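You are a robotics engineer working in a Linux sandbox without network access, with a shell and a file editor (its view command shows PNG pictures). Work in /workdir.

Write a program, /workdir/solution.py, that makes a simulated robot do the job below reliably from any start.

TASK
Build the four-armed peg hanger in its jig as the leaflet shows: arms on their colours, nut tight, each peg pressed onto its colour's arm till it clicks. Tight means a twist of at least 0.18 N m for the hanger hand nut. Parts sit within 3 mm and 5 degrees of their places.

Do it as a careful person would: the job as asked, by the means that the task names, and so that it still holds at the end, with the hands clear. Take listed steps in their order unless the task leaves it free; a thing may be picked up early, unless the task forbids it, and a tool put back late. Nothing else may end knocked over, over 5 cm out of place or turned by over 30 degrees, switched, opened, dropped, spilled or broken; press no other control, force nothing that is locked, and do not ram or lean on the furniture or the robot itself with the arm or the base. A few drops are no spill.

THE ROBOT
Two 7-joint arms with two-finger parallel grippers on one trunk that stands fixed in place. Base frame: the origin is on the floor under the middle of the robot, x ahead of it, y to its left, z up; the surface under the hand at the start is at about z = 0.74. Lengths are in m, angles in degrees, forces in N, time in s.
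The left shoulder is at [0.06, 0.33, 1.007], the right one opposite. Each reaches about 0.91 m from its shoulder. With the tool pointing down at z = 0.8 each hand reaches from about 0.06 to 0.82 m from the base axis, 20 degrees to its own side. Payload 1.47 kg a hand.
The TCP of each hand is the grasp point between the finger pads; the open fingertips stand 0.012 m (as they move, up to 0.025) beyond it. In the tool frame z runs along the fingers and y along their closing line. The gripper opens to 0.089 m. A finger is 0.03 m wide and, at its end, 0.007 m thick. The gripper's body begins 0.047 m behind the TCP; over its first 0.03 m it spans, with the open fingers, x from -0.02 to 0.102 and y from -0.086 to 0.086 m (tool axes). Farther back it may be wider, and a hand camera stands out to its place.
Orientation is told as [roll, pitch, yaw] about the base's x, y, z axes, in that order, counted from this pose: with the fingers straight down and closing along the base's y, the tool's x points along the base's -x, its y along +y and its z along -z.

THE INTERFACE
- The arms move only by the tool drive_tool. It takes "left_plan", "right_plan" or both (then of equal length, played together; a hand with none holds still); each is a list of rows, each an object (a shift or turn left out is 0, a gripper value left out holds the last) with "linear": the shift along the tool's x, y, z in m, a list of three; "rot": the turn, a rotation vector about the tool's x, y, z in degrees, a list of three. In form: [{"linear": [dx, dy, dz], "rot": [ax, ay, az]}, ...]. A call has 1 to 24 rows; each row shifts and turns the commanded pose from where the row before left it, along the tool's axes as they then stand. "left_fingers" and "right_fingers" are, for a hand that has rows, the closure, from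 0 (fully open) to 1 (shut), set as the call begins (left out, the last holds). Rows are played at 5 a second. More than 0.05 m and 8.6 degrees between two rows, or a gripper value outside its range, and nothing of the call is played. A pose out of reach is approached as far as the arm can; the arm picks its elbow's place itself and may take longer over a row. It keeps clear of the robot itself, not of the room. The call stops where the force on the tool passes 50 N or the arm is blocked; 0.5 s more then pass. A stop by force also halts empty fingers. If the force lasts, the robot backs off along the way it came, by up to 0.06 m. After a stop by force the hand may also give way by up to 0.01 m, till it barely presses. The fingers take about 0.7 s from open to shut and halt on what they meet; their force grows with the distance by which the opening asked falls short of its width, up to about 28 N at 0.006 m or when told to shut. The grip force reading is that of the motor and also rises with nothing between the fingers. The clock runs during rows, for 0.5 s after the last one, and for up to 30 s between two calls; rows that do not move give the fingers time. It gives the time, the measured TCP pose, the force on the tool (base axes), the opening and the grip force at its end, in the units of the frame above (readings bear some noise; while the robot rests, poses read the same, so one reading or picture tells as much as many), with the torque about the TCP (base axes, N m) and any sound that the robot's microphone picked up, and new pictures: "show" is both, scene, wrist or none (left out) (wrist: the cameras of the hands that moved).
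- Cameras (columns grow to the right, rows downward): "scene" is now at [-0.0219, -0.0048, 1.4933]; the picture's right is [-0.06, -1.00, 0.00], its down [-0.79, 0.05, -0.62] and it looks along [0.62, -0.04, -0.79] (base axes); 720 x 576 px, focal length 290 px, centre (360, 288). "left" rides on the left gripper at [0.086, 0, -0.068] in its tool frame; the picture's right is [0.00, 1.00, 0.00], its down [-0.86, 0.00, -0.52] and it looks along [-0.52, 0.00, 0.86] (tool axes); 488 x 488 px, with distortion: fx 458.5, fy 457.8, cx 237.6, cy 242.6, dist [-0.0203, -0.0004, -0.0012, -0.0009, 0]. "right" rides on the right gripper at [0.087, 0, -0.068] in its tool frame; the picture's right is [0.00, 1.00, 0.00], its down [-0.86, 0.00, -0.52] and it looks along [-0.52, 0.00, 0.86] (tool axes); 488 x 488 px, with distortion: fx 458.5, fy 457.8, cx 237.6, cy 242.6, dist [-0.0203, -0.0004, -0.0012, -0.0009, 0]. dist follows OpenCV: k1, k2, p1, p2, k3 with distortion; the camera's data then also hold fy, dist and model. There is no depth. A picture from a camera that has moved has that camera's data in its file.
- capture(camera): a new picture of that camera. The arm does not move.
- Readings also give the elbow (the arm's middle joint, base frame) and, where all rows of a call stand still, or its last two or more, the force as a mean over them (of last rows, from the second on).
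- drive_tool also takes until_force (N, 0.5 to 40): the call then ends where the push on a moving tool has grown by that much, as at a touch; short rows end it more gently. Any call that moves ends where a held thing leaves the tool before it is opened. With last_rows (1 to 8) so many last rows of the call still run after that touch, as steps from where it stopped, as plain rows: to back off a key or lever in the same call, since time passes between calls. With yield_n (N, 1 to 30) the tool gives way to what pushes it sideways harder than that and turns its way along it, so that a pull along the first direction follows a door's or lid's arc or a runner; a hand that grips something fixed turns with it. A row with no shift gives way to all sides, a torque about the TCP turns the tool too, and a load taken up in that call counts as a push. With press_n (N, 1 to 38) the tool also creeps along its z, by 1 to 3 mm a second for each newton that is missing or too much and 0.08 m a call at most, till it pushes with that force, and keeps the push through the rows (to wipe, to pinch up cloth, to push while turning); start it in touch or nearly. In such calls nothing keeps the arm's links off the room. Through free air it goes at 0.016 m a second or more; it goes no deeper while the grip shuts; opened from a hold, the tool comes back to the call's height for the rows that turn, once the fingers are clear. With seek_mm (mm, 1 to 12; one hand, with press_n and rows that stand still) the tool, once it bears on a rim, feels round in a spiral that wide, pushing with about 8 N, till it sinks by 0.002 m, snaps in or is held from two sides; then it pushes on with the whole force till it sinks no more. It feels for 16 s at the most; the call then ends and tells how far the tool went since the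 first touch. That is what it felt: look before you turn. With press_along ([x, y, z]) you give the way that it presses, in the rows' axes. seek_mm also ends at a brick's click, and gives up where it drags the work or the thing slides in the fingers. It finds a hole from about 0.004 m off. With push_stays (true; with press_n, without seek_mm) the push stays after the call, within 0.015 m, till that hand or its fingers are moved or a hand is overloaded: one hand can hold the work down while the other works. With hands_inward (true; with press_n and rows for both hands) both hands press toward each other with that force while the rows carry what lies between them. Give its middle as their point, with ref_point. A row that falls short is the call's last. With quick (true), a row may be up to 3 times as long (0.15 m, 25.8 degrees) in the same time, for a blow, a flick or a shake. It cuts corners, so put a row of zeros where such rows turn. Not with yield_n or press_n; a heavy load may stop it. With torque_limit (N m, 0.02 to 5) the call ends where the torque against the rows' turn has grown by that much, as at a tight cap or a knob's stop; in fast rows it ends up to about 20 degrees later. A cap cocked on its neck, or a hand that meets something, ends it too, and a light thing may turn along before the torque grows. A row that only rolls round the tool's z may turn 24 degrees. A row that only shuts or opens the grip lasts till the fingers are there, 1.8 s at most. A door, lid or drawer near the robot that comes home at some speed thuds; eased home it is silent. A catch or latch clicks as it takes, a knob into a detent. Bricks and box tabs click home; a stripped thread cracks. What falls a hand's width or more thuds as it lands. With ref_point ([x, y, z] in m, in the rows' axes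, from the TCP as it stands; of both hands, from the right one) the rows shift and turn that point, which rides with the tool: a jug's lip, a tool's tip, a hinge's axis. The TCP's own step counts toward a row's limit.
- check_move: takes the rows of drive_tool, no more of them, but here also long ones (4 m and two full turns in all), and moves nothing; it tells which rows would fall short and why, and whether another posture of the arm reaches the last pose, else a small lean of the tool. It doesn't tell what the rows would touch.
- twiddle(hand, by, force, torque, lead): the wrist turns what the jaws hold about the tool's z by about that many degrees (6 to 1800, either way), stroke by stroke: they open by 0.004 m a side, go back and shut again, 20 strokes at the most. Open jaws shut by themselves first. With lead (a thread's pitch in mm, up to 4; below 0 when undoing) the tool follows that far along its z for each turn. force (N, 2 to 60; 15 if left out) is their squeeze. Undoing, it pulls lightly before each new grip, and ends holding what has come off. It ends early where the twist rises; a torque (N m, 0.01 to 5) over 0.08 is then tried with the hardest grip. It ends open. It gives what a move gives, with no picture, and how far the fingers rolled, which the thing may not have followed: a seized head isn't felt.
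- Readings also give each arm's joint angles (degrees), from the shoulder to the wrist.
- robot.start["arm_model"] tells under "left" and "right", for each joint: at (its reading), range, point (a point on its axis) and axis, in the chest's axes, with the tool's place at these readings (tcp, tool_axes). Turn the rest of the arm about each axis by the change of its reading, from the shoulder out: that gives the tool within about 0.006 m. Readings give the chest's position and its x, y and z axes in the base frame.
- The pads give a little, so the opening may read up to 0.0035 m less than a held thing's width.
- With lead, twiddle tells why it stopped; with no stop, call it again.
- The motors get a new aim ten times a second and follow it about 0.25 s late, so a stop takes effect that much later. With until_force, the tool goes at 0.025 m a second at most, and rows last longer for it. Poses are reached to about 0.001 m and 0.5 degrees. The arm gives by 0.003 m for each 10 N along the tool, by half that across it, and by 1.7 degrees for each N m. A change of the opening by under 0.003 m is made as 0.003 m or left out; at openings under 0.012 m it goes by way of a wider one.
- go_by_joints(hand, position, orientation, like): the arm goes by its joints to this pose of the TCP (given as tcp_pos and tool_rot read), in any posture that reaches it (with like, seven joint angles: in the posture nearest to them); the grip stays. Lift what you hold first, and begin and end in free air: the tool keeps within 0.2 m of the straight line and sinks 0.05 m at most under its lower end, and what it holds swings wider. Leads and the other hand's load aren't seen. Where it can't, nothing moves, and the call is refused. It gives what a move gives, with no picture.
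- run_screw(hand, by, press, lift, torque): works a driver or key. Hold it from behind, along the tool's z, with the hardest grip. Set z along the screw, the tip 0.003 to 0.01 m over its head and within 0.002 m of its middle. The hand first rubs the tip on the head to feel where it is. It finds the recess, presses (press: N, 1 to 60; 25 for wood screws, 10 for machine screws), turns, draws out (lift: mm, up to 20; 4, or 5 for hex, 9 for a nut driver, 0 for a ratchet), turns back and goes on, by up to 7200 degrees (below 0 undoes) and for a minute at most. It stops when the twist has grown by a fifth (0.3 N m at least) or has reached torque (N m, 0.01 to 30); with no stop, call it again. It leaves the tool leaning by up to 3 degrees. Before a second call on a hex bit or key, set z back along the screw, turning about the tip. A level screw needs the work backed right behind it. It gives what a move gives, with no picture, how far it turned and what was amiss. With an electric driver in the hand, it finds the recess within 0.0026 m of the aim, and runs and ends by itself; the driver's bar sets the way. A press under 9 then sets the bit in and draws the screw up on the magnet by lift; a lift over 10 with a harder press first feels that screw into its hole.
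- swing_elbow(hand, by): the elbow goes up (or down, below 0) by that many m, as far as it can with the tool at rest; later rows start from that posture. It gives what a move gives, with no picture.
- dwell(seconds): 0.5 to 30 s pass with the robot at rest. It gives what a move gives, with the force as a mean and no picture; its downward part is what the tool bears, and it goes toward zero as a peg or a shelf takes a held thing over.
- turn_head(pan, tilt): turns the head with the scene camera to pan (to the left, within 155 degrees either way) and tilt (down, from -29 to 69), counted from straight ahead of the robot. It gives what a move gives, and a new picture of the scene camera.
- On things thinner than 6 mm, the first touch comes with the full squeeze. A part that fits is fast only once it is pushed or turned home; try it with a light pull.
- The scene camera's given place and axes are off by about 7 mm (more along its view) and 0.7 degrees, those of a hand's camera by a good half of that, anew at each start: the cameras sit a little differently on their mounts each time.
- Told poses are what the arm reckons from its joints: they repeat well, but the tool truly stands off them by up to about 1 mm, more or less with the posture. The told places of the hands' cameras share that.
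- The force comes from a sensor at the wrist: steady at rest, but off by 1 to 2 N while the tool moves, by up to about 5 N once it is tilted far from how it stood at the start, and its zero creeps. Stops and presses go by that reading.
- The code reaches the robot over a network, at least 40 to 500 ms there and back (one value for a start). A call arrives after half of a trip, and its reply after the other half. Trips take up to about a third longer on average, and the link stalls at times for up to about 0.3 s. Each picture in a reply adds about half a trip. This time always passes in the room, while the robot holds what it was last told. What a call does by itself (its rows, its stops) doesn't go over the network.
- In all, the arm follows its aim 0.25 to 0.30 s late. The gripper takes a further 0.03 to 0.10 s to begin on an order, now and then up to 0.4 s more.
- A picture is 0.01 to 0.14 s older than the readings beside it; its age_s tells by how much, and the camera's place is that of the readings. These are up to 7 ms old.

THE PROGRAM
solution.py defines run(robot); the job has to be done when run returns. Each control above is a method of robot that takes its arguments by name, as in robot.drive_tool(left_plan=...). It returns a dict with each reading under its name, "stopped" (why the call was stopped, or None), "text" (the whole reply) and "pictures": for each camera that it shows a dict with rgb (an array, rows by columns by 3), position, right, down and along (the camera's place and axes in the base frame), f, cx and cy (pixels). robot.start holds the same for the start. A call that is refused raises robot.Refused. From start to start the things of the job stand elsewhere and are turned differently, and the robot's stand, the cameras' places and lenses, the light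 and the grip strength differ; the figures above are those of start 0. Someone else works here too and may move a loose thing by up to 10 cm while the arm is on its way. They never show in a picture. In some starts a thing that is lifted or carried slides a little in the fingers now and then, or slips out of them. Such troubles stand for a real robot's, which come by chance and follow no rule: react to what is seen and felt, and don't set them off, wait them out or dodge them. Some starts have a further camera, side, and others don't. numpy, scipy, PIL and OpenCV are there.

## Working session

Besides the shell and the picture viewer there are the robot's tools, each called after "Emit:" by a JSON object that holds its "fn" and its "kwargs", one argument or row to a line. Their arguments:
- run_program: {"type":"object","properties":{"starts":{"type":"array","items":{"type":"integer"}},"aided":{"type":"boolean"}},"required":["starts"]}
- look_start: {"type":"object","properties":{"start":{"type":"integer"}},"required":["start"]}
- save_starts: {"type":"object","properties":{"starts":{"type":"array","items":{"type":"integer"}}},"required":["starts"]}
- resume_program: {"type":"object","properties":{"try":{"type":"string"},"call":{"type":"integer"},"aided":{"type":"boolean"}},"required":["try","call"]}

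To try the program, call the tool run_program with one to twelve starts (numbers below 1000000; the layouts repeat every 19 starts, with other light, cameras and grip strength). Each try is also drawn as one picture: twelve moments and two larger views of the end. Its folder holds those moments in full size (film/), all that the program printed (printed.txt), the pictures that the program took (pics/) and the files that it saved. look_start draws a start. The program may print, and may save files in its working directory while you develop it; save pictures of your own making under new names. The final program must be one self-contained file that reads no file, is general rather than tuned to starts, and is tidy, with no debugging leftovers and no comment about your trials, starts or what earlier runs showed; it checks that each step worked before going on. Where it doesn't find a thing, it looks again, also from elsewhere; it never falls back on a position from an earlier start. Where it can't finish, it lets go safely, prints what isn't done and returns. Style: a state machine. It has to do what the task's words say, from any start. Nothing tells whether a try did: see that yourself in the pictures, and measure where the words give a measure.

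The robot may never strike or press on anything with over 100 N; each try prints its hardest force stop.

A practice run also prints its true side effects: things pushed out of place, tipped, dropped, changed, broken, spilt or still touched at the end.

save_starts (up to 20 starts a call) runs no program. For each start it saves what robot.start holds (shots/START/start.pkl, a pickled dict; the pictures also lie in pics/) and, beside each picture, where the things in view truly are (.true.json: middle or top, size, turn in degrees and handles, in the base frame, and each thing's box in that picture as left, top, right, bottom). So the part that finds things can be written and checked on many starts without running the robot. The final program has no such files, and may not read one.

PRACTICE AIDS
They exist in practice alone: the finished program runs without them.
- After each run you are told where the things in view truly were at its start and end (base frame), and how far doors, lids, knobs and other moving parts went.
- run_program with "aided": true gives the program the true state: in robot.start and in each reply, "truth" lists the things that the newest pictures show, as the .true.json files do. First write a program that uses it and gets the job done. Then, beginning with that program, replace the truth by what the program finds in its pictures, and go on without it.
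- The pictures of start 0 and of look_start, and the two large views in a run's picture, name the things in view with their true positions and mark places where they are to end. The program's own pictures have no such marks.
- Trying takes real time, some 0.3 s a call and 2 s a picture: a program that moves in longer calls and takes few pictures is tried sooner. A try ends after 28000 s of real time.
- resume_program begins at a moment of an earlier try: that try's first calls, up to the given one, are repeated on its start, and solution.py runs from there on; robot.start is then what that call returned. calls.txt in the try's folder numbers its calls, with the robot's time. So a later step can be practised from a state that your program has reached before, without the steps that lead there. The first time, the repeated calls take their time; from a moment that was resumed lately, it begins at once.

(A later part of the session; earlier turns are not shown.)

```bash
        return self.withdraw

    def withdraw(self):
        for hand in self.hands:
            if not hand.parked:
                self.park(hand)
        return None


def run(robot):
    Job(robot).run()
E
python3 - <<'E'
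s=open('/workdir/src/a_geom.py').read()
s=s.replace("from collections import namedtuple","from collections import Counter, namedtuple")
s=s.replace("def __init__(self, name, pieces, blocks, height, postures, look_alikes=(), rims=(), marks=()):","def __init__(self, name, pieces, blocks=(), height=0, entry=0, postures=(), look_alikes=(), rims=(), marks=()):")
s=s.replace("        self.middle = np.array([0, 0, height / 2 * MM])\n","        self.middle, self.entry = np.array([0, 0, height / 2 * MM]), entry * MM\n")
s=s.replace("[BAR], 10,","[BAR], 10, 9.5,").replace("sides=12)], 4,","sides=12)], 4, 20,").replace("sides=12)], 16,","sides=12)], 16, 6,").replace("6)], 56,","6)], 56, 7,")
s=s.replace("for angle in SEATS.values()], [], 0, [])","for angle in SEATS.values()])")
s=s.replace("    pieces are convex, and so are the fewer blocks that enclose them. rims","    pieces are convex, and so are the fewer blocks that enclose them. entry is how far it goes down over its\n    pins or stud. rims")
s+='''

def arm_seat(colour):
    return turn('z', SEATS[colour]) @ shift(ARM_RADIUS)
'''
open('/workdir/src/a_geom.py','w').write(s)
s=open('/workdir/src/c_robot.py').read()
s=s.replace('''class Dropped(Trouble):''','''class Lost(Trouble):
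    """The part is not as it was thought to be."""


class Dropped(Trouble):''')
open('/workdir/src/c_robot.py','w').write(s)
s=open('/workdir/src/e_world.py').read()
s=s.replace("""once it is there
""","""once it is there
        self.inspected = False  # whether the pose is good enough to plan a grasp
        self.last_seen = np.zeros(3)
""").replace("""    def blocks(self):""","""    def forget(self):
        if self.pose is not None:
            self.last_seen = self.pose[:3, 3]
        self.pose, self.seat, self.inspected = None, None, False

    def blocks(self):""").replace("missing[0].pose, missing[0].doubt = pose, FLAT","missing[0].pose, missing[0].doubt, missing[0].inspected = pose, FLAT, True")
open('/workdir/src/e_world.py','w').write(s)
E
cat > dev/debug.py <<'E'


# ================= development wrapper (not part of the final program)
import pickle, time, traceback, os
np.set_printoptions(suppress=True, linewidth=250, precision=2)
LOG = open('log.txt', 'w'); PICS = []; CALLS = [0]; SNAPS = {}; JOB = [None]
def log(*a): print(*a, file=LOG, flush=True)
def six(p): return np.r_[p[:3, 3] / MM, Rotation.from_matrix(p[:3, :3]).as_euler('xyz', degrees=True)].round(2)
def mmdeg(s): return np.r_[s[:3] / MM, np.degrees(s[3:])].round(2)

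class Spy:
    def __init__(self, robot): self._r = robot; self.start = robot.start; self.Refused = robot.Refused
    def __getattr__(self, name):
        def f(**k):
            r = getattr(self._r, name)(**k); CALLS[0] += 1
            if name != 'capture':
                h = k.get('hand') or ('left' if 'left_plan' in k else 'right')
                extra = [l for l in r['text'].splitlines() if not l.startswith(('t:', 'left_', 'right_', 'chest', 'head'))]
                o = {a: b for a, b in k.items() if 'plan' not in a and a != 'hand'}
                log(f'    #{CALLS[0]} t{r["t"]} {h[0]} {name if name != "drive_tool" else len(k[h + "_plan"])}', o or '', r[h + '_tcp_pos'], 'F', r[h + '_force'], 'T', r[h + '_wrist_torque'], 'w', r[h + '_grip_width'], r[h + '_grip_force'], ' | '.join(extra)[:600])
            return r
        return f

_look = Hand.look
def look(self):
    p = _look(self); p.index = len(PICS)
    PICS.append(dict(hand=self.name, opening=p.opening, told=p.told, told_tool=p.told_tool, focal=p.focal, centre=p.centre, distortion=p.distortion,
                     raw=cv2.imencode('.png', p.raw)[1], tag=STATE[0], call=CALLS[0]))
    log(f'   pic {p.index} #{CALLS[0]} off', mmdeg(self.offset)[:3], 'J', self.reading('joint angles')); return p
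Hand.look = look
MEASURES = []
_wm = World.measure
def wm(self, part, guess, doubt, pictures, **o):
    f = _wm(self, part, guess, doubt, pictures, **o); ax = o.get('axes', guess)
    log(f'   measure {part} pics {[p.index for p in pictures]} sup {f.support:.2f} n {f.count} pose', six(f.pose), 'step', mmdeg(step_between(ax, f.pose @ inverse(guess) @ ax)))
    MEASURES.append(dict(part=self.parts.index(part), guess=guess, doubt=doubt, pics=[p.index for p in pictures], o=o, fit=tuple(f), poses=[q.pose for q in self.parts]))
    return f
World.measure = wm
_rec = recognise
def recognise(shape, colour, clump, pictures, others):
    f = _rec(shape, colour, clump, pictures, others)
    log(f'   recognise {colour} {shape.name} pics {[p.index for p in pictures]} clump {len(clump)} {(clump.mean(0) / MM).round()} sup {f.support:.2f} n {f.count} pose', six(f.pose)); return f

STATE = ['']
HAND_KEYS = ('jig', 'mount', 'told_mount', 'offset', 'white_gain', 'aim', 'parked', 'shoulder', 'reply', 'sounds')
def snapshot(job, name):
    idx = lambda p: None if p is None else job.world.parts.index(p)
    rest = {k: v for k, v in job.__dict__.items() if k not in ('hands', 'world', 'part', 'hand', 'grasp', 'attempts', 'trouble', 'pictures')}
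    return pickle.dumps(dict(state=name, hands={h.name: {k: ({a: b for a, b in h.reply.items() if a not in ('pictures', 'truth')} if k == 'reply' else getattr(h, k)) for k in HAND_KEYS} for h in job.hands},
                parts=[{k: v for k, v in p.__dict__.items() if k != 'shape'} for p in job.world.parts], part=idx(job.part),
                hand=job.hand and job.hand.name, grasp=job.grasp and tuple(job.grasp), rest=rest))
def wrap(name):
    f = getattr(Job, name)
    def g(self, *a):
        STATE[0] = name; SNAPS[CALLS[0], name] = snapshot(self, name); t0 = time.process_time()
        log(f'STATE {name} #{CALLS[0]} {self.part}')
        try: r = f(self, *a)
        except Trouble as t: log('TROUBLE', type(t).__name__, t); raise
        if name == 'survey':
            for h in self.hands: log('  CAL', h.name, six(h.jig), mmdeg(step_between(np.eye(4), h.mount)), (h.told_mount[:3, 3] / MM).round(2), h.white_gain)
            log('  missing', [str(p) for p in self.world.parts if p.pose is None], 'leaflet', (self.world.leaflet[[0, -1]] / MM).round().tolist())
        if name in ('plan', 'pick', 'deliver'): log('  grasp', self.hand.name, six(self.grasp.pose), 'skew', round(gap(self.grasp.pose, self.grasp.reach)[1]), 'w', self.grasp.width, 'cpu', round(time.process_time() - t0, 1))
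        if name == 'insert': log('  short', round(getattr(self, 'short', 0) / MM, 2), self.hand.sounds)
        return r
    g.__name__ = name
    setattr(Job, name, g)
for n in 'find_jig survey next_step examine search plan pick deliver set_down insert verify tighten review recover withdraw give_up press_home'.split():
    if hasattr(Job, n): wrap(n)

def restore(robot, path, call, name):
    d = pickle.load(open(path, 'rb')); s = pickle.loads(d['snaps'][call, name])
    job = Job.__new__(Job); job.hands = []; job.world = World(); job.world.leaflet = d['leaflet']
    for n in ('right', 'left'):
        h = Hand.__new__(Hand); h.robot, h.name, h.side = robot, n, 1 if n == 'left' else -1; h.__dict__.update(s['hands'][n]); job.hands.append(h)
    for p, v in zip(job.world.parts, s['parts']): p.__dict__.update(v)
    job.part = None if s['part'] is None else job.world.parts[s['part']]
    job.hand = next((h for h in job.hands if h.name == s['hand']), None); job.grasp = s['grasp'] and Grasp(*s['grasp'])
    job.attempts = Counter(); job.__dict__.update(s['rest']); CALLS[0] = call
    return job

def run(robot):
    spy = Spy(robot)
    job = restore(spy, *RESUME) if RESUME else Job(spy)
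    try:
        if 'experiment' in globals(): experiment(job)
        else:
            if RESUME: job.find_jig = getattr(job, RESUME[2])
            job.run()
    except Exception: log(traceback.format_exc()); print(traceback.format_exc()[-600:])
    finally:
        pickle.dump(dict(hands={h.name: {k: getattr(h, k) for k in HAND_KEYS[:5] + ('shoulder',)} for h in job.hands}, pics=PICS, snaps=SNAPS, measures=MEASURES, leaflet=job.world.leaflet.astype(np.float32)), open('dump.pkl', 'wb'))
E
cat > dev/build.sh <<'E'
#!/bin/bash
# build.sh [resume-tuple] [extra file]
cd /workdir; cat src/*.py dev/debug.py > solution.py; echo "RESUME = ${1:-None}" >> solution.py
[ -n "$2" ] && cat $2 >> solution.py
python3 -c "import ast;ast.parse(open('solution.py').read())"; cd /tmp && python3 -c "
import sys,time; t=time.time(); exec(open('/workdir/solution.py').read()); print('ok',round(time.time()-t,1),{k.name:len(v) for k,v in GRASPS.items()})"
E
chmod +x dev/build.sh; dev/build.sh; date
```

```text
ok 1.1 {'arm': 786, 'clamp plate': 72, 'nut': 336, 'peg': 26}
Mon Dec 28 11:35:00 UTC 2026
```

Emit:
{"fn": "run_program", "kwargs": {
  "starts": [1,2]
}}

```text
start 1: the program ran to its end; ended at 398 s after 244 calls; force stops 0; side effects: none; picture: runs/008_start1/film.png
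truly, at the start (base frame, m): pink hanger arm middle [0.6, -0.339, 0.762], turned 159.0 degrees; yellow hanger arm middle [0.571, 0.1, 0.762], turned 0.0 degrees; blue hanger arm middle [0.632, 0.169, 0.762], turned 177.0 degrees; green hanger arm middle [0.393, -0.069, 0.762], turned 117.0 degrees; hanger clamp plate middle [0.667, 0.272, 0.759], turned -74.0 degrees; hanger hand nut middle [0.559, -0.444, 0.762], turned 108.0 degrees; pink hanger peg middle [0.449, -0.323, 0.782], turned 0.0 degrees; pink hanger peg middle [0.449, 0.105, 0.782], turned 0.0 degrees; pink hanger peg middle [0.391, -0.381, 0.782], turned 0.0 degrees; yellow hanger peg middle [0.391, 0.163, 0.782], turned 0.0 degrees; yellow hanger peg middle [0.391, -0.265, 0.782], turned 0.0 degrees; yellow hanger peg middle [0.449, 0.221, 0.782], turned 0.0 degrees; blue hanger peg middle [0.449, 0.163, 0.782], turned 0.0 degrees; blue hanger peg middle [0.391, 0.221, 0.782], turned 0.0 degrees; blue hanger peg middle [0.449, -0.265, 0.782], turned 0.0 degrees; green hanger peg middle [0.391, -0.323, 0.782], turned 0.0 degrees
truly, at the end (base frame, m): pink hanger arm middle [0.574, -0.143, 0.847], turned -45.0 degrees; yellow hanger arm middle [0.573, -0.017, 0.847], turned 45.0 degrees; blue hanger arm middle [0.449, -0.018, 0.847], turned 135.0 degrees; green hanger arm middle [0.449, -0.143, 0.847], turned -135.0 degrees; hanger clamp plate middle [0.512, -0.081, 0.856], turned -133.0 degrees; hanger hand nut middle [0.559, -0.444, 0.762], turned 108.0 degrees; pink hanger peg middle [0.449, -0.323, 0.782], turned 0.0 degrees; pink hanger peg middle [0.449, 0.105, 0.782], turned 0.0 degrees; pink hanger peg middle [0.391, -0.381, 0.782], turned 0.0 degrees; yellow hanger peg middle [0.391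, 0.163, 0.782], turned 0.0 degrees; yellow hanger peg middle [0.391, -0.265, 0.782], turned 0.0 degrees; yellow hanger peg middle [0.449, 0.221, 0.782], turned 0.0 degrees; blue hanger peg middle [0.449, 0.163, 0.782], turned 0.0 degrees; blue hanger peg middle [0.391, 0.221, 0.782], turned 0.0 degrees; blue hanger peg middle [0.449, -0.265, 0.782], turned 0.0 degrees; green hanger peg middle [0.391, -0.323, 0.782], turned 0.0 degrees
orange nut: it is not where it was

start 2: the program ran to its end; ended at 549 s after 280 calls; force stops 0; side effects: none; picture: runs/008_start2/film.png
truly, at the start (base frame, m): pink hanger arm middle [0.521, -0.265, 0.762], turned 0.0 degrees; yellow hanger arm middle [0.521, 0.15, 0.762], turned 0.0 degrees; blue hanger arm middle [0.521, 0.205, 0.762], turned 0.0 degrees; green hanger arm middle [0.482, -0.138, 0.762], turned -160.0 degrees; hanger clamp plate middle [0.46, 0.357, 0.759], turned 21.0 degrees; hanger hand nut middle [0.445, -0.407, 0.762], turned 72.0 degrees; pink hanger peg middle [0.399, -0.273, 0.782], turned 0.0 degrees; pink hanger peg middle [0.399, 0.155, 0.782], turned 0.0 degrees; pink hanger peg middle [0.341, -0.331, 0.782], turned 0.0 degrees; yellow hanger peg middle [0.341, 0.213, 0.782], turned 0.0 degrees; yellow hanger peg middle [0.341, -0.215, 0.782], turned 0.0 degrees; yellow hanger peg middle [0.399, 0.271, 0.782], turned 0.0 degrees; blue hanger peg middle [0.399, 0.213, 0.782], turned 0.0 degrees; blue hanger peg middle [0.341, 0.271, 0.782], turned 0.0 degrees; blue hanger peg middle [0.399, -0.215, 0.782], turned 0.0 degrees; green hanger peg middle [0.341, -0.273, 0.782], turned 0.0 degrees
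truly, at the end (base frame, m): pink hanger arm middle [0.527, -0.09, 0.847], turned -41.0 degrees; yellow hanger arm middle [0.522, 0.034, 0.847], turned 47.0 degrees; blue hanger arm middle [0.397, 0.031, 0.847], turned 137.0 degrees; green hanger arm middle [0.4, -0.094, 0.847], turned -134.0 degrees; hanger clamp plate middle [0.461, -0.031, 0.856], turned -119.0 degrees; hanger hand nut middle [0.461, -0.03, 0.871], turned 127.0 degrees; pink hanger peg middle [0.399, -0.273, 0.782], turned 0.0 degrees; pink hanger peg middle [0.576, -0.133, 0.877], turned -45.0 degrees; pink hanger peg middle [0.341, -0.331, 0.782], turned 0.0 degrees; yellow hanger peg middle [0.341, 0.213, 0.782], turned 0.0 degrees; yellow hanger peg middle [0.341, -0.215, 0.782], turned 0.0 degrees; yellow hanger peg middle [0.399, 0.271, 0.782], turned 0.0 degrees; blue hanger peg middle [0.399, 0.213, 0.782], turned 0.0 degrees; blue hanger peg middle [0.341, 0.271, 0.782], turned 0.0 degrees; blue hanger peg middle [0.399, -0.215, 0.782], turned 0.0 degrees; green hanger peg middle [0.341, -0.273, 0.782], turned 0.0 degrees
pink peg: the right hand did not get where it was sent: None
```

```bash
cd /workdir; awk '/^STATE next_step/{n++} n==1||n==5' runs/008_start2/log.txt | cut -c1-230 | grep -v "^   pic" | head -70; grep CAL runs/008_start2/log.txt
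```

```text
STATE next_step #65 None
STATE examine #65 green arm
    #66 t112.2 l 10  [0.4191, 0.592, 1.0571] F [-0.4, 0.2, -0.1] T [-0.01, -0.09, 0.01] w 0.0887 0.2 left joints allow a turn about the tool's z of: [140.0, -250.0] | the left forearm leant on something, up to 16 N
    #67 t115.7 r 14  [0.4773, -0.1305, 0.8475] F [0.3, 0.0, 0.0] T [0.01, 0.06, 0.02] w 0.0884 0.1 right joints allow a turn about the tool's z of: [250.0, -140.0] | the left forearm leant on something, up to 9 N
    #68 t116.8 r swing_elbow {'by': 0.2} [0.4772, -0.131, 0.8477] F [0.2, -0.1, -0.1] T [0.02, 0.03, 0.0] w 0.0884 0.0 right hand out of reach, approached as far as the arm can: row 1
    #70 t120.2 r 13  [0.4965, -0.1484, 0.8463] F [0.3, 0.2, 0.1] T [-0.03, 0.04, 0.02] w 0.0884 0.1 right joints allow a turn about the tool's z of: [190.0, -200.0]
    #71 t121.2 r swing_elbow {'by': 0.2} [0.4964, -0.1484, 0.8463] F [0.4, 0.2, 0.0] T [-0.03, 0.04, 0.02] w 0.0884 0.0 right hand out of reach, approached as far as the arm can: row 1
    #73 t126.4 r 22  [0.4794, -0.1465, 0.8472] F [0.5, 0.0, -0.1] T [0.02, 0.09, 0.02] w 0.0884 0.0 right joints allow a turn about the tool's z of: [20.0, -360.0]
    #74 t127.3 r swing_elbow {'by': 0.2} [0.4795, -0.1465, 0.8474] F [0.4, 0.0, 0.0] T [0.01, 0.06, 0.02] w 0.0884 0.1 right hand out of reach, approached as far as the arm can: row 1
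   recognise green arm pics [23, 24, 25] clump 3898 [  22. -108.  -75.] sup 0.99 n 651 pose [  20.85 -108.06  -85.27   -0.64    0.   -160.39]
   measure green arm pics [23, 24, 25] sup 0.98 n 646 pose [  20.91 -108.11  -85.54    0.03    0.06 -160.43] step [-0.04  0.07  0.46  0.03  0.06 -0.04]
STATE plan #75 green arm
  grasp left [ 21.15   0.    29.69 180.   -14.   180.  ] skew 0 w 0.018000000000000002 cpu 0.2
STATE pick #75 green arm
    #76 t133.5 r 23  [0.4188, -0.5913, 1.055] F [0.3, -0.1, -0.3] T [0.01, 0.05, 0.01] w 0.0884 0.0 right joints allow a turn about the tool's z of: [310.0, -80.0]
    #77 t134.4 r swing_elbow {'by': 0.2} [0.4187, -0.5912, 1.055] F [0.4, -0.2, -0.2] T [0.03, 0.07, 0.01] w 0.0884 0.0 right hand out of reach, approached as far as the arm can: row 1
    #78 t139.7 l 20 {'left_fingers': 0.6404494382022472} [0.4521, -0.1477, 0.8265] F [-0.4, -0.3, 0.0] T [0.06, -0.08, 0.01] w 0.0317 0.0 left joints allow a turn about the tool's z of: [280.0, -130.0]
   measure green arm pics [26] sup 0.99 n 223 pose [  21.19 -107.91  -85.46    0.03    0.01 -160.41] step [-0.33 -0.1   0.08  0.   -0.05  0.02]
    #80 t140.9 l 2  [0.4574, -0.1466, 0.8047] F [-0.3, 0.1, -0.5] T [0.0, -0.08, -0.01] w 0.0317 0.0 left joints allow a turn about the tool's z of: [280.0, -130.0]
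    #81 t141.9 l 2  [0.4574, -0.1464, 0.8047] F [-0.1, 0.1, -0.2] T [0.0, -0.03, -0.01] w 0.0317 0.1 left joints allow a turn about the tool's z of: [280.0, -130.0]
    #82 t143.8 l 6 {'until_force': 5} [0.4623, -0.1444, 0.7824] F [-0.4, 0.0, 0.1] T [0.01, -0.08, 0.0] w 0.0317 0.0 left joints allow a turn about the tool's z of: [280.0, -130.0]
    #83 t144.8 l 2  [0.4623, -0.1445, 0.7828] F [-0.5, 0.0, 0.1] T [0.02, -0.09, 0.0] w 0.0317 0.1 left joints allow a turn about the tool's z of: [280.0, -130.0]
    #84 t146.3 l 2 {'left_fingers': 1.0} [0.4623, -0.1446, 0.7828] F [-0.1, 0.0, 0.4] T [0.01, -0.03, 0.0] w 0.018 27.9 left joints allow a turn about the tool's z of: [280.0, -130.0]
    #85 t147.3 l 2  [0.4626, -0.1446, 0.7974] F [-0.6, -0.2, -0.2] T [0.05, -0.1, 0.0] w 0.018 27.3 left joints allow a turn about the tool's z of: [280.0, -130.0]
    #86 t148.3 l 1  [0.4621, -0.1447, 0.8172] F [-0.4, -0.1, -0.5] T [0.03, -0.08, -0.01] w 0.018 28.0 left joints allow a turn about the tool's z of: [270.0, -130.0]
   measure green arm pics [27] sup 0.91 n 129 pose [  21.19 -107.71  -51.1     0.06    0.11 -160.48] step [ 0.14 -0.26  0.05 -0.01  0.02  0.18]
   measure green arm pics [27] sup 0.91 n 130 pose [  21.27 -107.69  -51.23    0.09    0.1  -160.48] step [ 0.18 -0.26  0.19 -0.04  0.02  0.17]
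  grasp left [  21.2     0.26   29.45  179.97  -14.14 -179.82] skew 0 w 0.018000000000000002 cpu 0.2
STATE deliver #87 green arm
    #88 t150.9 l 9  [0.3833, -0.1072, 0.8862] F [-0.5, 0.1, -0.2] T [0.0, -0.09, -0.02] w 0.018 28.1 left joints allow a turn about the tool's z of: [290.0, -110.0]
   measure green arm pics [28] sup 0.86 n 96 pose [ -62.94  -62.48   17.86   -0.12    0.04 -135.23] step [-0.01 -0.02  0.02 -0.   -0.07  0.02]
   measure green arm pics [28] sup 0.88 n 99 pose [ -62.97  -62.5    17.82   -0.11   -0.43 -135.24] step [ 0.09 -0.02 -0.07 -0.01 -0.54  0.03]
  grasp left [  21.21    0.28   29.46  179.97  -14.21 -179.79] skew 0 w 0.018000000000000002 cpu 0.1
STATE insert #89 green arm
    #90 t152.2 l 2  [0.3843, -0.107, 0.8796] F [-0.3, -0.1, -0.3] T [0.02, -0.06, 0.0] w 0.018 28.0 left joints allow a turn about the tool's z of: [290.0, -110.0]
    #91 t153.2 l 2  [0.3844, -0.1071, 0.8799] F [-0.2, 0.3, 0.0] T [-0.04, -0.05, -0.01] w 0.018 27.9 left joints allow a turn about the tool's z of: [290.0, -110.0]
    #92 t154.3 l 2  [0.3834, -0.107, 0.88] F [-0.6, 0.0, -0.4] T [0.02, -0.12, -0.02] w 0.018 28.2 left joints allow a turn about the tool's z of: [290.0, -110.0]
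    #93 t155.3 l 2  [0.3835, -0.1083, 0.8795] F [-0.5, 0.3, -0.8] T [-0.01, -0.11, -0.02] w 0.018 28.7 left joints allow a turn about the tool's z of: [290.0, -110.0]
    #94 t156.4 l 2  [0.3836, -0.107, 0.8798] F [-0.5, 0.1, -0.3] T [0.0, -0.09, -0.02] w 0.018 28.0 left joints allow a turn about the tool's z of: [290.0, -110.0]
    #95 t157.8 l 4 {'until_force': 3} [0.3837, -0.107, 0.8681] F [-0.5, 0.1, 0.2] T [-0.01, -0.08, -0.02] w 0.018 28.3 left joints allow a turn about the tool's z of: [300.0, -110.0]
    #96 t158.8 l 2 {'press_n': 6, 'press_along': [-0.2445, 0.0015, 0.9696]} [0.3841, -0.1076, 0.8676] F [-1.4, 1.5, 7.0] T [0.07, 0.0, -0.03] w 0.018 28.3 left joints allow a turn about the tool's z of: [300.0, -110.0]
    #97 t160.5 l 2 {'left_fingers': 0.696629213483146} [0.384, -0.1074, 0.8676] F [-0.3, 0.3, 0.1] T [-0.02, -0.07, -0.02] w 0.0268 0.1 left joints allow a turn about the tool's z of: [300.0, -110.0]
    #98 t161.6 l 2  [0.3815, -0.1099, 0.8775] F [-0.6, 0.2, 0.4] T [-0.03, -0.1, -0.03] w 0.0268 0.0 left joints allow a turn about the tool's z of: [290.0, -110.0]
    #99 t162.6 l 2  [0.3752, -0.1145, 0.9072] F [-0.6, 0.6, -0.4] T [-0.06, -0.11, -0.04] w 0.0268 0.0 left joints allow a turn about the tool's z of: [290.0, -110.0]
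  short -0.76 
STATE verify #99 green arm
   measure green arm pics [29] sup 0.98 n 194 pose [ -61.65  -62.63   -0.03   -0.      0.06 -135.22] step [-0.62  0.69 -0.03 -0.    0.06 -0.22]
STATE next_step #193 pink arm
STATE examine #193 white clamp plate
    #194 t308.9 r 13  [0.4181, -0.5896, 1.056] F [0.2, 0.0, 0.1] T [0.0, 0.03, 0.01] w 0.0268 0.1 right joints allow a turn about the tool's z of: [250.0, -140.0]
    #195 t311.4 l 9  [0.4588, 0.3419, 0.8479] F [-0.9, -0.1, 0.1] T [0.04, -0.15, 0.01] w 0.0887 0.0 left joints allow a turn about the tool's z of: [130.0, -260.0]
    #196 t313.0 l swing_elbow {'by': 0.2} [0.459, 0.3419, 0.848] F [-0.8, -0.1, -0.5] T [0.03, -0.14, 0.01] w 0.0887 0.0 left hand out of reach, approached as far as the arm can: row 1
    #198 t316.6 l 14  [0.4727, 0.3593, 0.8476] F [-0.9, -0.2, -0.2] T [0.05, -0.17, 0.01] w 0.0887 0.0 left joints allow a turn about the tool's z of: [180.0, -160.0]
    #200 t320.2 l 14  [0.4529, 0.3682, 0.8476] F [-1.1, 0.0, 0.0] T [0.02, -0.19, 0.01] w 0.0887 0.1 left joints allow a turn about the tool's z of: [330.0, -50.0]
   recognise white clamp plate pics [51, 52, 53] clump 9255 [ -2. 384. -81.] sup 0.92 n 469 pose [ -1.69 384.74 -86.93 -16.35  -2.66  -8.31]
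STATE plan #201 white clamp plate
  grasp left [  0.    -0.    30.37 180.     0.    -0.  ] skew 0 w 0.028 cpu 0.1
STATE pick #201 white clamp plate
    #202 t324.7 l 17 {'left_fingers': 0.5280898876404494} [0.4597, 0.3762, 0.8236] F [-0.7, -0.5, -0.8] T [0.06, -0.12, 0.04] w 0.0419 0.1 left joints allow a turn about the tool's z of: [130.0, -240.0]
   measure white clamp plate pics [54] sup 0.92 n 159 pose [ -2.27 384.71 -86.8  -16.68  -3.86  -7.93] step [-0.56 -0.15  0.11 -0.3  -1.26  0.02]
    #204 t325.9 l 2  [0.458, 0.3705, 0.8023] F [-0.7, -0.4, -0.8] T [0.05, -0.13, 0.05] w 0.0419 0.1 left joints allow a turn about the tool's z of: [130.0, -240.0]
    #205 t327.8 l 6 {'until_force': 5} [0.4589, 0.3644, 0.7812] F [-1.0, -0.4, -0.7] T [0.05, -0.17, 0.05] w 0.0419 0.1 left joints allow a turn about the tool's z of: [120.0, -240.0]
    #206 t328.9 l 2  [0.4588, 0.3641, 0.7814] F [-1.2, -0.4, -0.5] T [0.05, -0.2, 0.06] w 0.0419 0.0 left joints allow a turn about the tool's z of: [120.0, -240.0]
    #207 t330.1 l 2 {'left_fingers': 1.0} [0.4589, 0.3642, 0.7814] F [-1.2, -0.3, -0.5] T [0.03, -0.18, 0.06] w 0.0272 27.8 left joints allow a turn about the tool's z of: [120.0, -240.0]
    #208 t331.4 l 3  [0.458, 0.3636, 0.7953] F [-0.6, -0.2, -1.1] T [0.01, -0.11, 0.04] w 0.0272 27.8 left joints allow a turn about the tool's z of: [120.0, -240.0]
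    #209 t332.4 l 1  [0.4587, 0.3635, 0.8152] F [-0.7, -0.4, -1.0] T [0.05, -0.13, 0.04] w 0.0272 28.1 left joints allow a turn about the tool's z of: [130.0, -240.0]
   measure white clamp plate pics [55] sup 0.81 n 155 pose [ -2.   384.29 -53.18 -16.55  -3.32  -8.03] step [ 0.55 -0.27  0.06  0.05 -0.55 -0.  ]
   measure white clamp plate pics [55] sup 0.95 n 181 pose [ -2.13 384.3  -53.19 -16.5   -2.49  -8.28] step [ 0.63 -0.25  0.06  0.09 -1.43 -0.  ]
  grasp left [ -1.03  -0.23  30.56 179.91  -1.31   0.  ] skew 1 w 0.028 cpu 0.1
STATE deliver #210 white clamp plate
  CAL right [460.89 -29.86 839.18   0.     0.    -0.09] [ 2.66  0.33 -7.4  -0.14 -0.03  0.06] [ 86.45   0.03 -66.91] [0.99 1.02 0.99]
  CAL left [461.64 -30.23 838.86   0.     0.    -0.05] [ 0.45  2.49 -0.32 -0.09 -0.06  0.3 ] [ 86.63  -0.17 -68.31] [1.04 1.02 0.94]
```

```bash
cd /workdir && awk '/^STATE next_step/{n++} n>=6' runs/008_start2/log.txt | cut -c1-520 | grep -v "^   pic" | tail -n +12 | head -75; tail -12 runs/008_start1/log.txt | cut -c1-200
```

```text
  grasp right [  0.    -0.    27.58 180.     0.    -0.  ] skew 0 w 0.0315 cpu 0.1
STATE pick #232 orange nut
    #233 t370.7 r 15 {'right_fingers': 0.4887640449438202} [0.4446, -0.4069, 0.8256] F [0.2, -0.2, -0.1] T [0.04, 0.03, 0.0] w 0.0452 0.0 right joints allow a turn about the tool's z of: [140.0, -200.0]
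   measure orange nut pics [61] sup 0.60 n 54 pose [ -15.97 -376.69  -85.8    -0.01   -0.    -41.2 ] step [-0.31  0.15  0.01 -0.   -0.   -3.91]
    #235 t371.9 r 2  [0.4447, -0.4066, 0.8024] F [0.3, -0.1, 0.0] T [0.02, 0.06, 0.01] w 0.0452 0.0 right joints allow a turn about the tool's z of: [190.0, -200.0]
    #236 t373.0 r 2  [0.4448, -0.4065, 0.8026] F [0.2, -0.1, 0.1] T [0.02, 0.04, 0.0] w 0.0452 0.0 right joints allow a turn about the tool's z of: [190.0, -200.0]
    #237 t374.0 r 2  [0.4448, -0.4065, 0.8026] F [0.3, 0.0, 0.1] T [0.01, 0.05, 0.0] w 0.0452 0.2 right joints allow a turn about the tool's z of: [190.0, -200.0]
    #238 t375.8 r 6 {'until_force': 5} [0.445, -0.4077, 0.7799] F [0.2, -0.3, -0.1] T [0.06, 0.03, 0.01] w 0.0452 0.0 right joints allow a turn about the tool's z of: [190.0, -200.0]
    #239 t376.9 r 2  [0.4449, -0.4065, 0.7811] F [0.1, -0.3, -0.2] T [0.06, 0.02, 0.0] w 0.0452 0.0 right joints allow a turn about the tool's z of: [190.0, -200.0]
    #240 t378.1 r 2 {'right_fingers': 1.0} [0.4449, -0.4065, 0.7811] F [0.4, -0.2, -0.1] T [0.04, 0.05, -0.01] w 0.0295 27.9 right joints allow a turn about the tool's z of: [190.0, -200.0]
    #241 t379.4 r 3  [0.4449, -0.4075, 0.7954] F [0.2, -0.1, -0.2] T [0.02, 0.04, 0.0] w 0.0295 27.8 right joints allow a turn about the tool's z of: [190.0, -200.0]
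    #242 t380.2 r 1  [0.4445, -0.4068, 0.8148] F [0.3, -0.2, -0.3] T [0.04, 0.05, 0.0] w 0.0295 27.7 right joints allow a turn about the tool's z of: [190.0, -200.0]
   measure orange nut pics [62] sup 0.86 n 65 pose [ -16.03 -376.87  -52.09   -0.06    0.01  -41.1 ] step [-0.16 -0.07 -0.12  0.01 -0.02  0.  ]
   measure orange nut pics [62] sup 0.82 n 62 pose [ -16.33 -376.61  -52.39   -0.05    0.4   -41.1 ] step [-0.49 -0.07  0.18  0.02 -0.41  0.  ]
  grasp right [  0.03  -0.07  27.59 179.99   0.06   0.  ] skew 0 w 0.0315 cpu 0.1
STATE deliver #243 orange nut
    #244 t383.6 r 12  [0.461, -0.0302, 0.9056] F [0.2, -0.2, -0.2] T [0.04, 0.04, 0.0] w 0.0295 28.1 right joints allow a turn about the tool's z of: [180.0, -210.0]
   measure orange nut pics [63] sup 0.84 n 62 pose [ 0.15  0.14 38.68  0.31 -0.21  0.2 ] step [-0.02  0.05  0.03  0.01  0.03 -0.  ]
   measure orange nut pics [63] sup 0.83 n 62 pose [-0.07  0.16 38.45  0.34 -0.26  0.2 ] step [-0.25  0.04  0.26  0.03  0.07 -0.01]
  grasp right [  0.06  -0.01  27.63 179.98   0.08  -0.  ] skew 0 w 0.0315 cpu 0.1
STATE insert #245 orange nut
    #246 t384.9 r 2  [0.4613, -0.0304, 0.9001] F [0.3, 0.0, -0.3] T [0.01, 0.06, 0.0] w 0.0295 28.3 right joints allow a turn about the tool's z of: [180.0, -210.0]
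    #247 t385.9 r 2  [0.4613, -0.0303, 0.9001] F [0.3, -0.4, -0.2] T [0.06, 0.05, 0.0] w 0.0295 27.9 right joints allow a turn about the tool's z of: [180.0, -210.0]
    #248 t387.0 r 2  [0.4605, -0.0303, 0.8988] F [0.3, -0.3, -0.1] T [0.06, 0.05, 0.0] w 0.0295 27.5 right joints allow a turn about the tool's z of: [180.0, -210.0]
    #249 t388.2 r 3 {'until_force': 3} [0.4612, -0.0304, 0.8951] F [0.3, -0.1, 0.2] T [0.01, -0.01, 0.01] w 0.0295 28.2 right joints allow a turn about the tool's z of: [180.0, -210.0] | stopped in row 3 (right hand): the force on the tool changed by as much as was asked; the commanded pose now lies on the row's line, as far along as the tool got
    #250 t389.2 r 2 {'press_n': 5, 'press_along': [0.0047, -0.0036, 1.0]} [0.461, -0.0301, 0.8948] F [-2.2, -1.2, 5.8] T [-0.31, 0.03, 0.01] w 0.0295 28.0 right joints allow a turn about the tool's z of: [180.0, -210.0]
  short -0.73 
STATE tighten #250 orange nut
    #251 t455.6 r twiddle {'by': 1800, 'force': 15, 'torque': 0.27, 'lead': 1.5} [0.4609, -0.0321, 0.8932] F [0.2, -0.3, 0.1] T [0.05, 0.03, 0.0] w 0.0448 0.1 fingers rolled: 1060.0 | strokes: 7
    #252 t492.4 r twiddle {'by': 1800, 'force': 15, 'torque': 0.27, 'lead': 1.5} [0.4611, -0.0316, 0.8935] F [0.4, -0.3, 0.3] T [0.05, 0.06, -0.01] w 0.0445 0.1 fingers rolled: 320.0 | strokes: 4 | stopped: the twist at the wrist rose to the torque asked for
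    #253 t493.5 r 2  [0.461, -0.0321, 0.9381] F [0.4, -0.3, 0.0] T [0.04, 0.05, 0.0] w 0.0445 0.1 right joints allow a turn about the tool's z of: [50.0, -330.0]
STATE next_step #254 orange nut
STATE plan #254 pink peg
  grasp right [ -0.     0.    55.92 180.     0.   180.  ] skew 0 w 0.012 cpu 0.0
STATE pick #254 pink peg
    #255 t499.2 r 24 {'right_fingers': 0.7078651685393258} [0.4227, 0.0862, 0.8954] F [0.4, -0.3, 0.2] T [0.04, 0.05, -0.01] w 0.0256 0.0 right joints allow a turn about the tool's z of: [230.0, -160.0]
    #256 t503.1 r 16 {'right_fingers': 0.7078651685393258} [0.3995, 0.1547, 0.855] F [0.3, -0.2, -0.1] T [0.03, 0.06, 0.0] w 0.0256 0.0 right joints allow a turn about the tool's z of: [330.0, -80.0]
   measure pink peg pics [65] sup 0.88 n 88 pose [-61.62 185.24 -85.98   0.06   0.03   1.51] step [0.38 0.24 0.02 0.06 0.03 1.51]
    #258 t504.3 r 2  [0.4002, 0.1553, 0.8318] F [0.5, -0.4, -0.1] T [0.08, 0.07, 0.0] w 0.0256 0.2 right joints allow a turn about the tool's z of: [330.0, -50.0]
    #259 t505.3 r 2  [0.4001, 0.1553, 0.832] F [0.4, -0.3, 0.2] T [0.06, 0.06, -0.01] w 0.0256 0.1 right joints allow a turn about the tool's z of: [330.0, -50.0]
    #260 t506.4 r 2  [0.4001, 0.1553, 0.8319] F [0.4, -0.2, 0.1] T [0.04, 0.08, -0.01] w 0.0256 0.1 right joints allow a turn about the tool's z of: [330.0, -50.0]
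    #261 t507.4 r 2  [0.4003, 0.1553, 0.8308] F [0.4, -0.3, 0.1] T [0.05, 0.05, -0.01] w 0.0256 0.1 right joints allow a turn about the tool's z of: [330.0, -50.0]
    #262 t509.2 r 6 {'until_force': 5} [0.4001, 0.1551, 0.8092] F [0.4, -0.3, 0.0] T [0.05, 0.07, -0.01] w 0.0256 0.0 right joints allow a turn about the tool's z of: [330.0, -80.0]
    #263 t510.7 r 2 {'right_fingers': 1.0} [0.4, 0.155, 0.8091] F [0.3, 0.1, 0.4] T [0.03, 0.05, 0.0] w 0.0121 27.6 right joints allow a turn about the tool's z of: [330.0, -80.0]
    #264 t511.9 r 3  [0.4, 0.1543, 0.823] F [0.3, -0.1, 0.0] T [0.02, 0.04, 0.0] w 0.0121 27.4 right joints allow a turn about the tool's z of: [330.0, -80.0]
    #265 t512.8 r 1  [0.3991, 0.1543, 0.843] F [0.3, -0.3, -0.3] T [0.04, 0.06, -0.01] w 0.0121 27.7 right joints allow a turn about the tool's z of: [330.0, -50.0]
   measure pink peg pics [66] sup 0.86 n 38 pose [-62.29 184.46 -51.76   0.2   -0.1    1.54] step [ 0.1  -0.26  0.08  0.    0.04 -0.01]
   measure pink peg pics [66] sup 0.89 n 41 pose [-62.57 184.44 -51.4    0.19  -0.33   1.54] step [ 0.54 -0.28 -0.28  0.01 -0.2  -0.  ]
  grasp right [  0.18   0.26  55.95 180.    -0.03 179.99] skew 0 w 0.012 cpu 0.2
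STATE deliver #266 pink peg
    #267 t515.9 r 11  [0.5691, -0.1406, 0.9209] F [0.3, -0.2, -0.2] T [0.04, 0.04, 0.0] w 0.0121 27.4 right joints allow a turn about the tool's z of: [320.0, -60.0]
   measure pink peg pics [67] sup 0.88 n 23 pose [ 107.79 -110.23   25.81    0.12   -0.35  -45.03] step [ 0.08 -0.06  0.09  0.01 -0.02 -0.03]
   measure pink peg pics [67] sup 0.86 n 25 pose [ 107.07 -109.41   26.02    0.14    0.48  -45.02] step [ 0.61  0.   -0.12 -0.01  0.81 -0.03]
  grasp right [  0.26   0.32  56.04 179.99  -0.06 179.97] skew 0 w 0.012 cpu 0.1
STATE insert #268 pink peg
    #269 t517.1 r 2  [0.5698, -0.1395, 0.9151] F [0.1, -0.3, 0.1] T [0.05, 0.02, 0.0] w 0.0121 27.5 right joints allow a turn about the tool's z of: [320.0, -60.0]
    #270 t518.1 r 2  [0.5698, -0.1395, 0.9153] F [0.2, -0.2, 0.0] T [0.04, 0.03, -0.01] w 0.0121 27.3 right joints allow a turn about the tool's z of: [320.0, -60.0]
    #271 t519.2 r 2  [0.5708, -0.1397, 0.9142] F [0.2, -0.3, -0.1] T [0.06, 0.02, 0.0] w 0.0121 27.5 right joints allow a turn about the tool's z of: [320.0, -60.0]
    #272 t520.5 r 3 {'until_force': 3} [0.5711, -0.1394, 0.9102] F [0.5, -0.5, 0.2] T [0.04, 0.05, 0.0] w 0.0121 28.0 right joints allow a turn about the tool's z of: [320.0, -60.0] | stopped in row 3 (right hand): the force on the tool changed by as much as was asked; the commanded pose now lies on the row's line, as far along as the tool got
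    #273 t521.8 r 2 {'press_n': 6, 'press_along': [0.0052, -0.0022, 1.0]} [0.5712, -0.1392, 0.9094] F [-0.4, -1.0, 5.4] T [0.01, 0.08, 0.0] w 0.0121 27.9 right joints allow a turn about the tool's z of: [320.0, -60.0]
    #274 t538.6 r 2 {'press_n': 8, 'press_along': [0.0069, -0.0057, 1.0], 'seek_mm': 5} [0.5758, -0.1343, 0.9082] F [-7.1, 3.3, 9.3] T [0.23, 0.45, 0.0] w 0.0121 28.0 right joints allow a turn about the tool's z of: [320.0, -60.0] | the right tool went since the first touch: [0.0044, 0.005, -0.0012]
    #275 t539.6 r 2 {'press_n': 15, 'press_along': [-0.0105, -0.0021, 0.9999]} [0.5761, -0.1343, 0.9081] F [-7.9, 2.0, 13.5] T [0.17, 0.51, 0.02] w 0.0121 28.1 right joints allow a turn about the tool's z of: [320.0, -60.0]
    #276 t540.7 r 2 {'press_n': 25, 'press_along': [-0.0088, -0.0021, 1.0]} [0.5767, -0.134, 0.9065] F [-10.5, 2.0, 20.3] T [0.18, 0.67, 0.02] w 0.0121 28.0 right joints allow a turn about the tool's z of: [320.0, -60.0]
    #277 t541.7 r 2 {'press_n': 38, 'press_along': [-0.0123, -0.0039, 0.9999]} [0.5771, -0.1343, 0.9031] F [-13.8, 0.6, 30.5] T [0.06, 0.66, 0.04] w 0.0121 28.6 right joints allow a turn about the tool's z of: [320.0, -60.0] | heard: snap
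    #278 t543.8 r 2 {'right_fingers': 0.7629213483146067} [0.5772, -0.1343, 0.9033] F [0.5, -0.2, -0.1] T [0.04, 0.06, -0.01] w 0.0209 0.1 right joints allow a turn about the tool's z of: [320.0, -60.0]
    #279 t544.9 r 2  [0.5785, -0.1388, 0.8978] F [0.4, -0.4, -0.2] T [0.07, 0.05, -0.01] w 0.0212 0.1 right joints allow a turn about the tool's z of: [320.0, -60.0]
TROUBLE Trouble the right hand did not get where it was sent: None
STATE recover #279 pink peg
STATE withdraw #279 pink peg
    #280 t548.5 r 14  [0.4194, -0.5912, 1.0558] F [0.4, -0.4, 0.0] T [0.07, 0.06, -0.01] w 0.0212 0.1 right joints allow a turn about the tool's z of: [260.0, -140.0]
   recognise orange nut pics [58, 59, 60] clump 1511 [  48. -363.  -74.] sup 0.70 n 165 pose [  47.37 -362.95  -85.19    0.33    0.55   -4.21]
   measure orange nut pics [58, 59, 60] sup 0.63 n 149 pose [  47.5  -362.95  -85.76   -0.      0.     -4.54] step [ 0.13  0.01  0.24 -0.    0.   -0.33]
STATE plan #241 orange nut
  grasp right [  0.    -0.    27.58 180.     0.    -0.  ] skew 0 w 0.0315 cpu 0.1
STATE pick #241 orange nut
    #242 t395.2 r 21 {'right_fingers': 0.4887640449438202} [0.5567, -0.4432, 0.8257] F [0.8, 0.4, 0.1] T [-0.07, 0.12, 0.01] w 0.0451 0.0 right joints allow a turn about the tool's z of: [220.0, -170.
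   pic 61 #243 off [ 0.35 -0.98  0.08] J [6.5, 19.5, -20.2, 118.2, 9.4, 43.8, -15.2]
   measure orange nut pics [61] sup 0.36 n 36 pose [  47.5  -363.02  -85.76   -0.     -0.01   -6.02] step [ 0.   -0.07  0.    0.   -0.01 -1.48]
TROUBLE Lost it is not where it was
STATE recover #243 orange nut
STATE withdraw #243 orange nut
    #244 t397.9 r 9  [0.4198, -0.5897, 1.0566] F [0.4, 0.2, 0.3] T [-0.04, 0.07, 0.01] w 0.0451 0.1 right joints allow a turn about the tool's z of: [260.0, -90.0]
```

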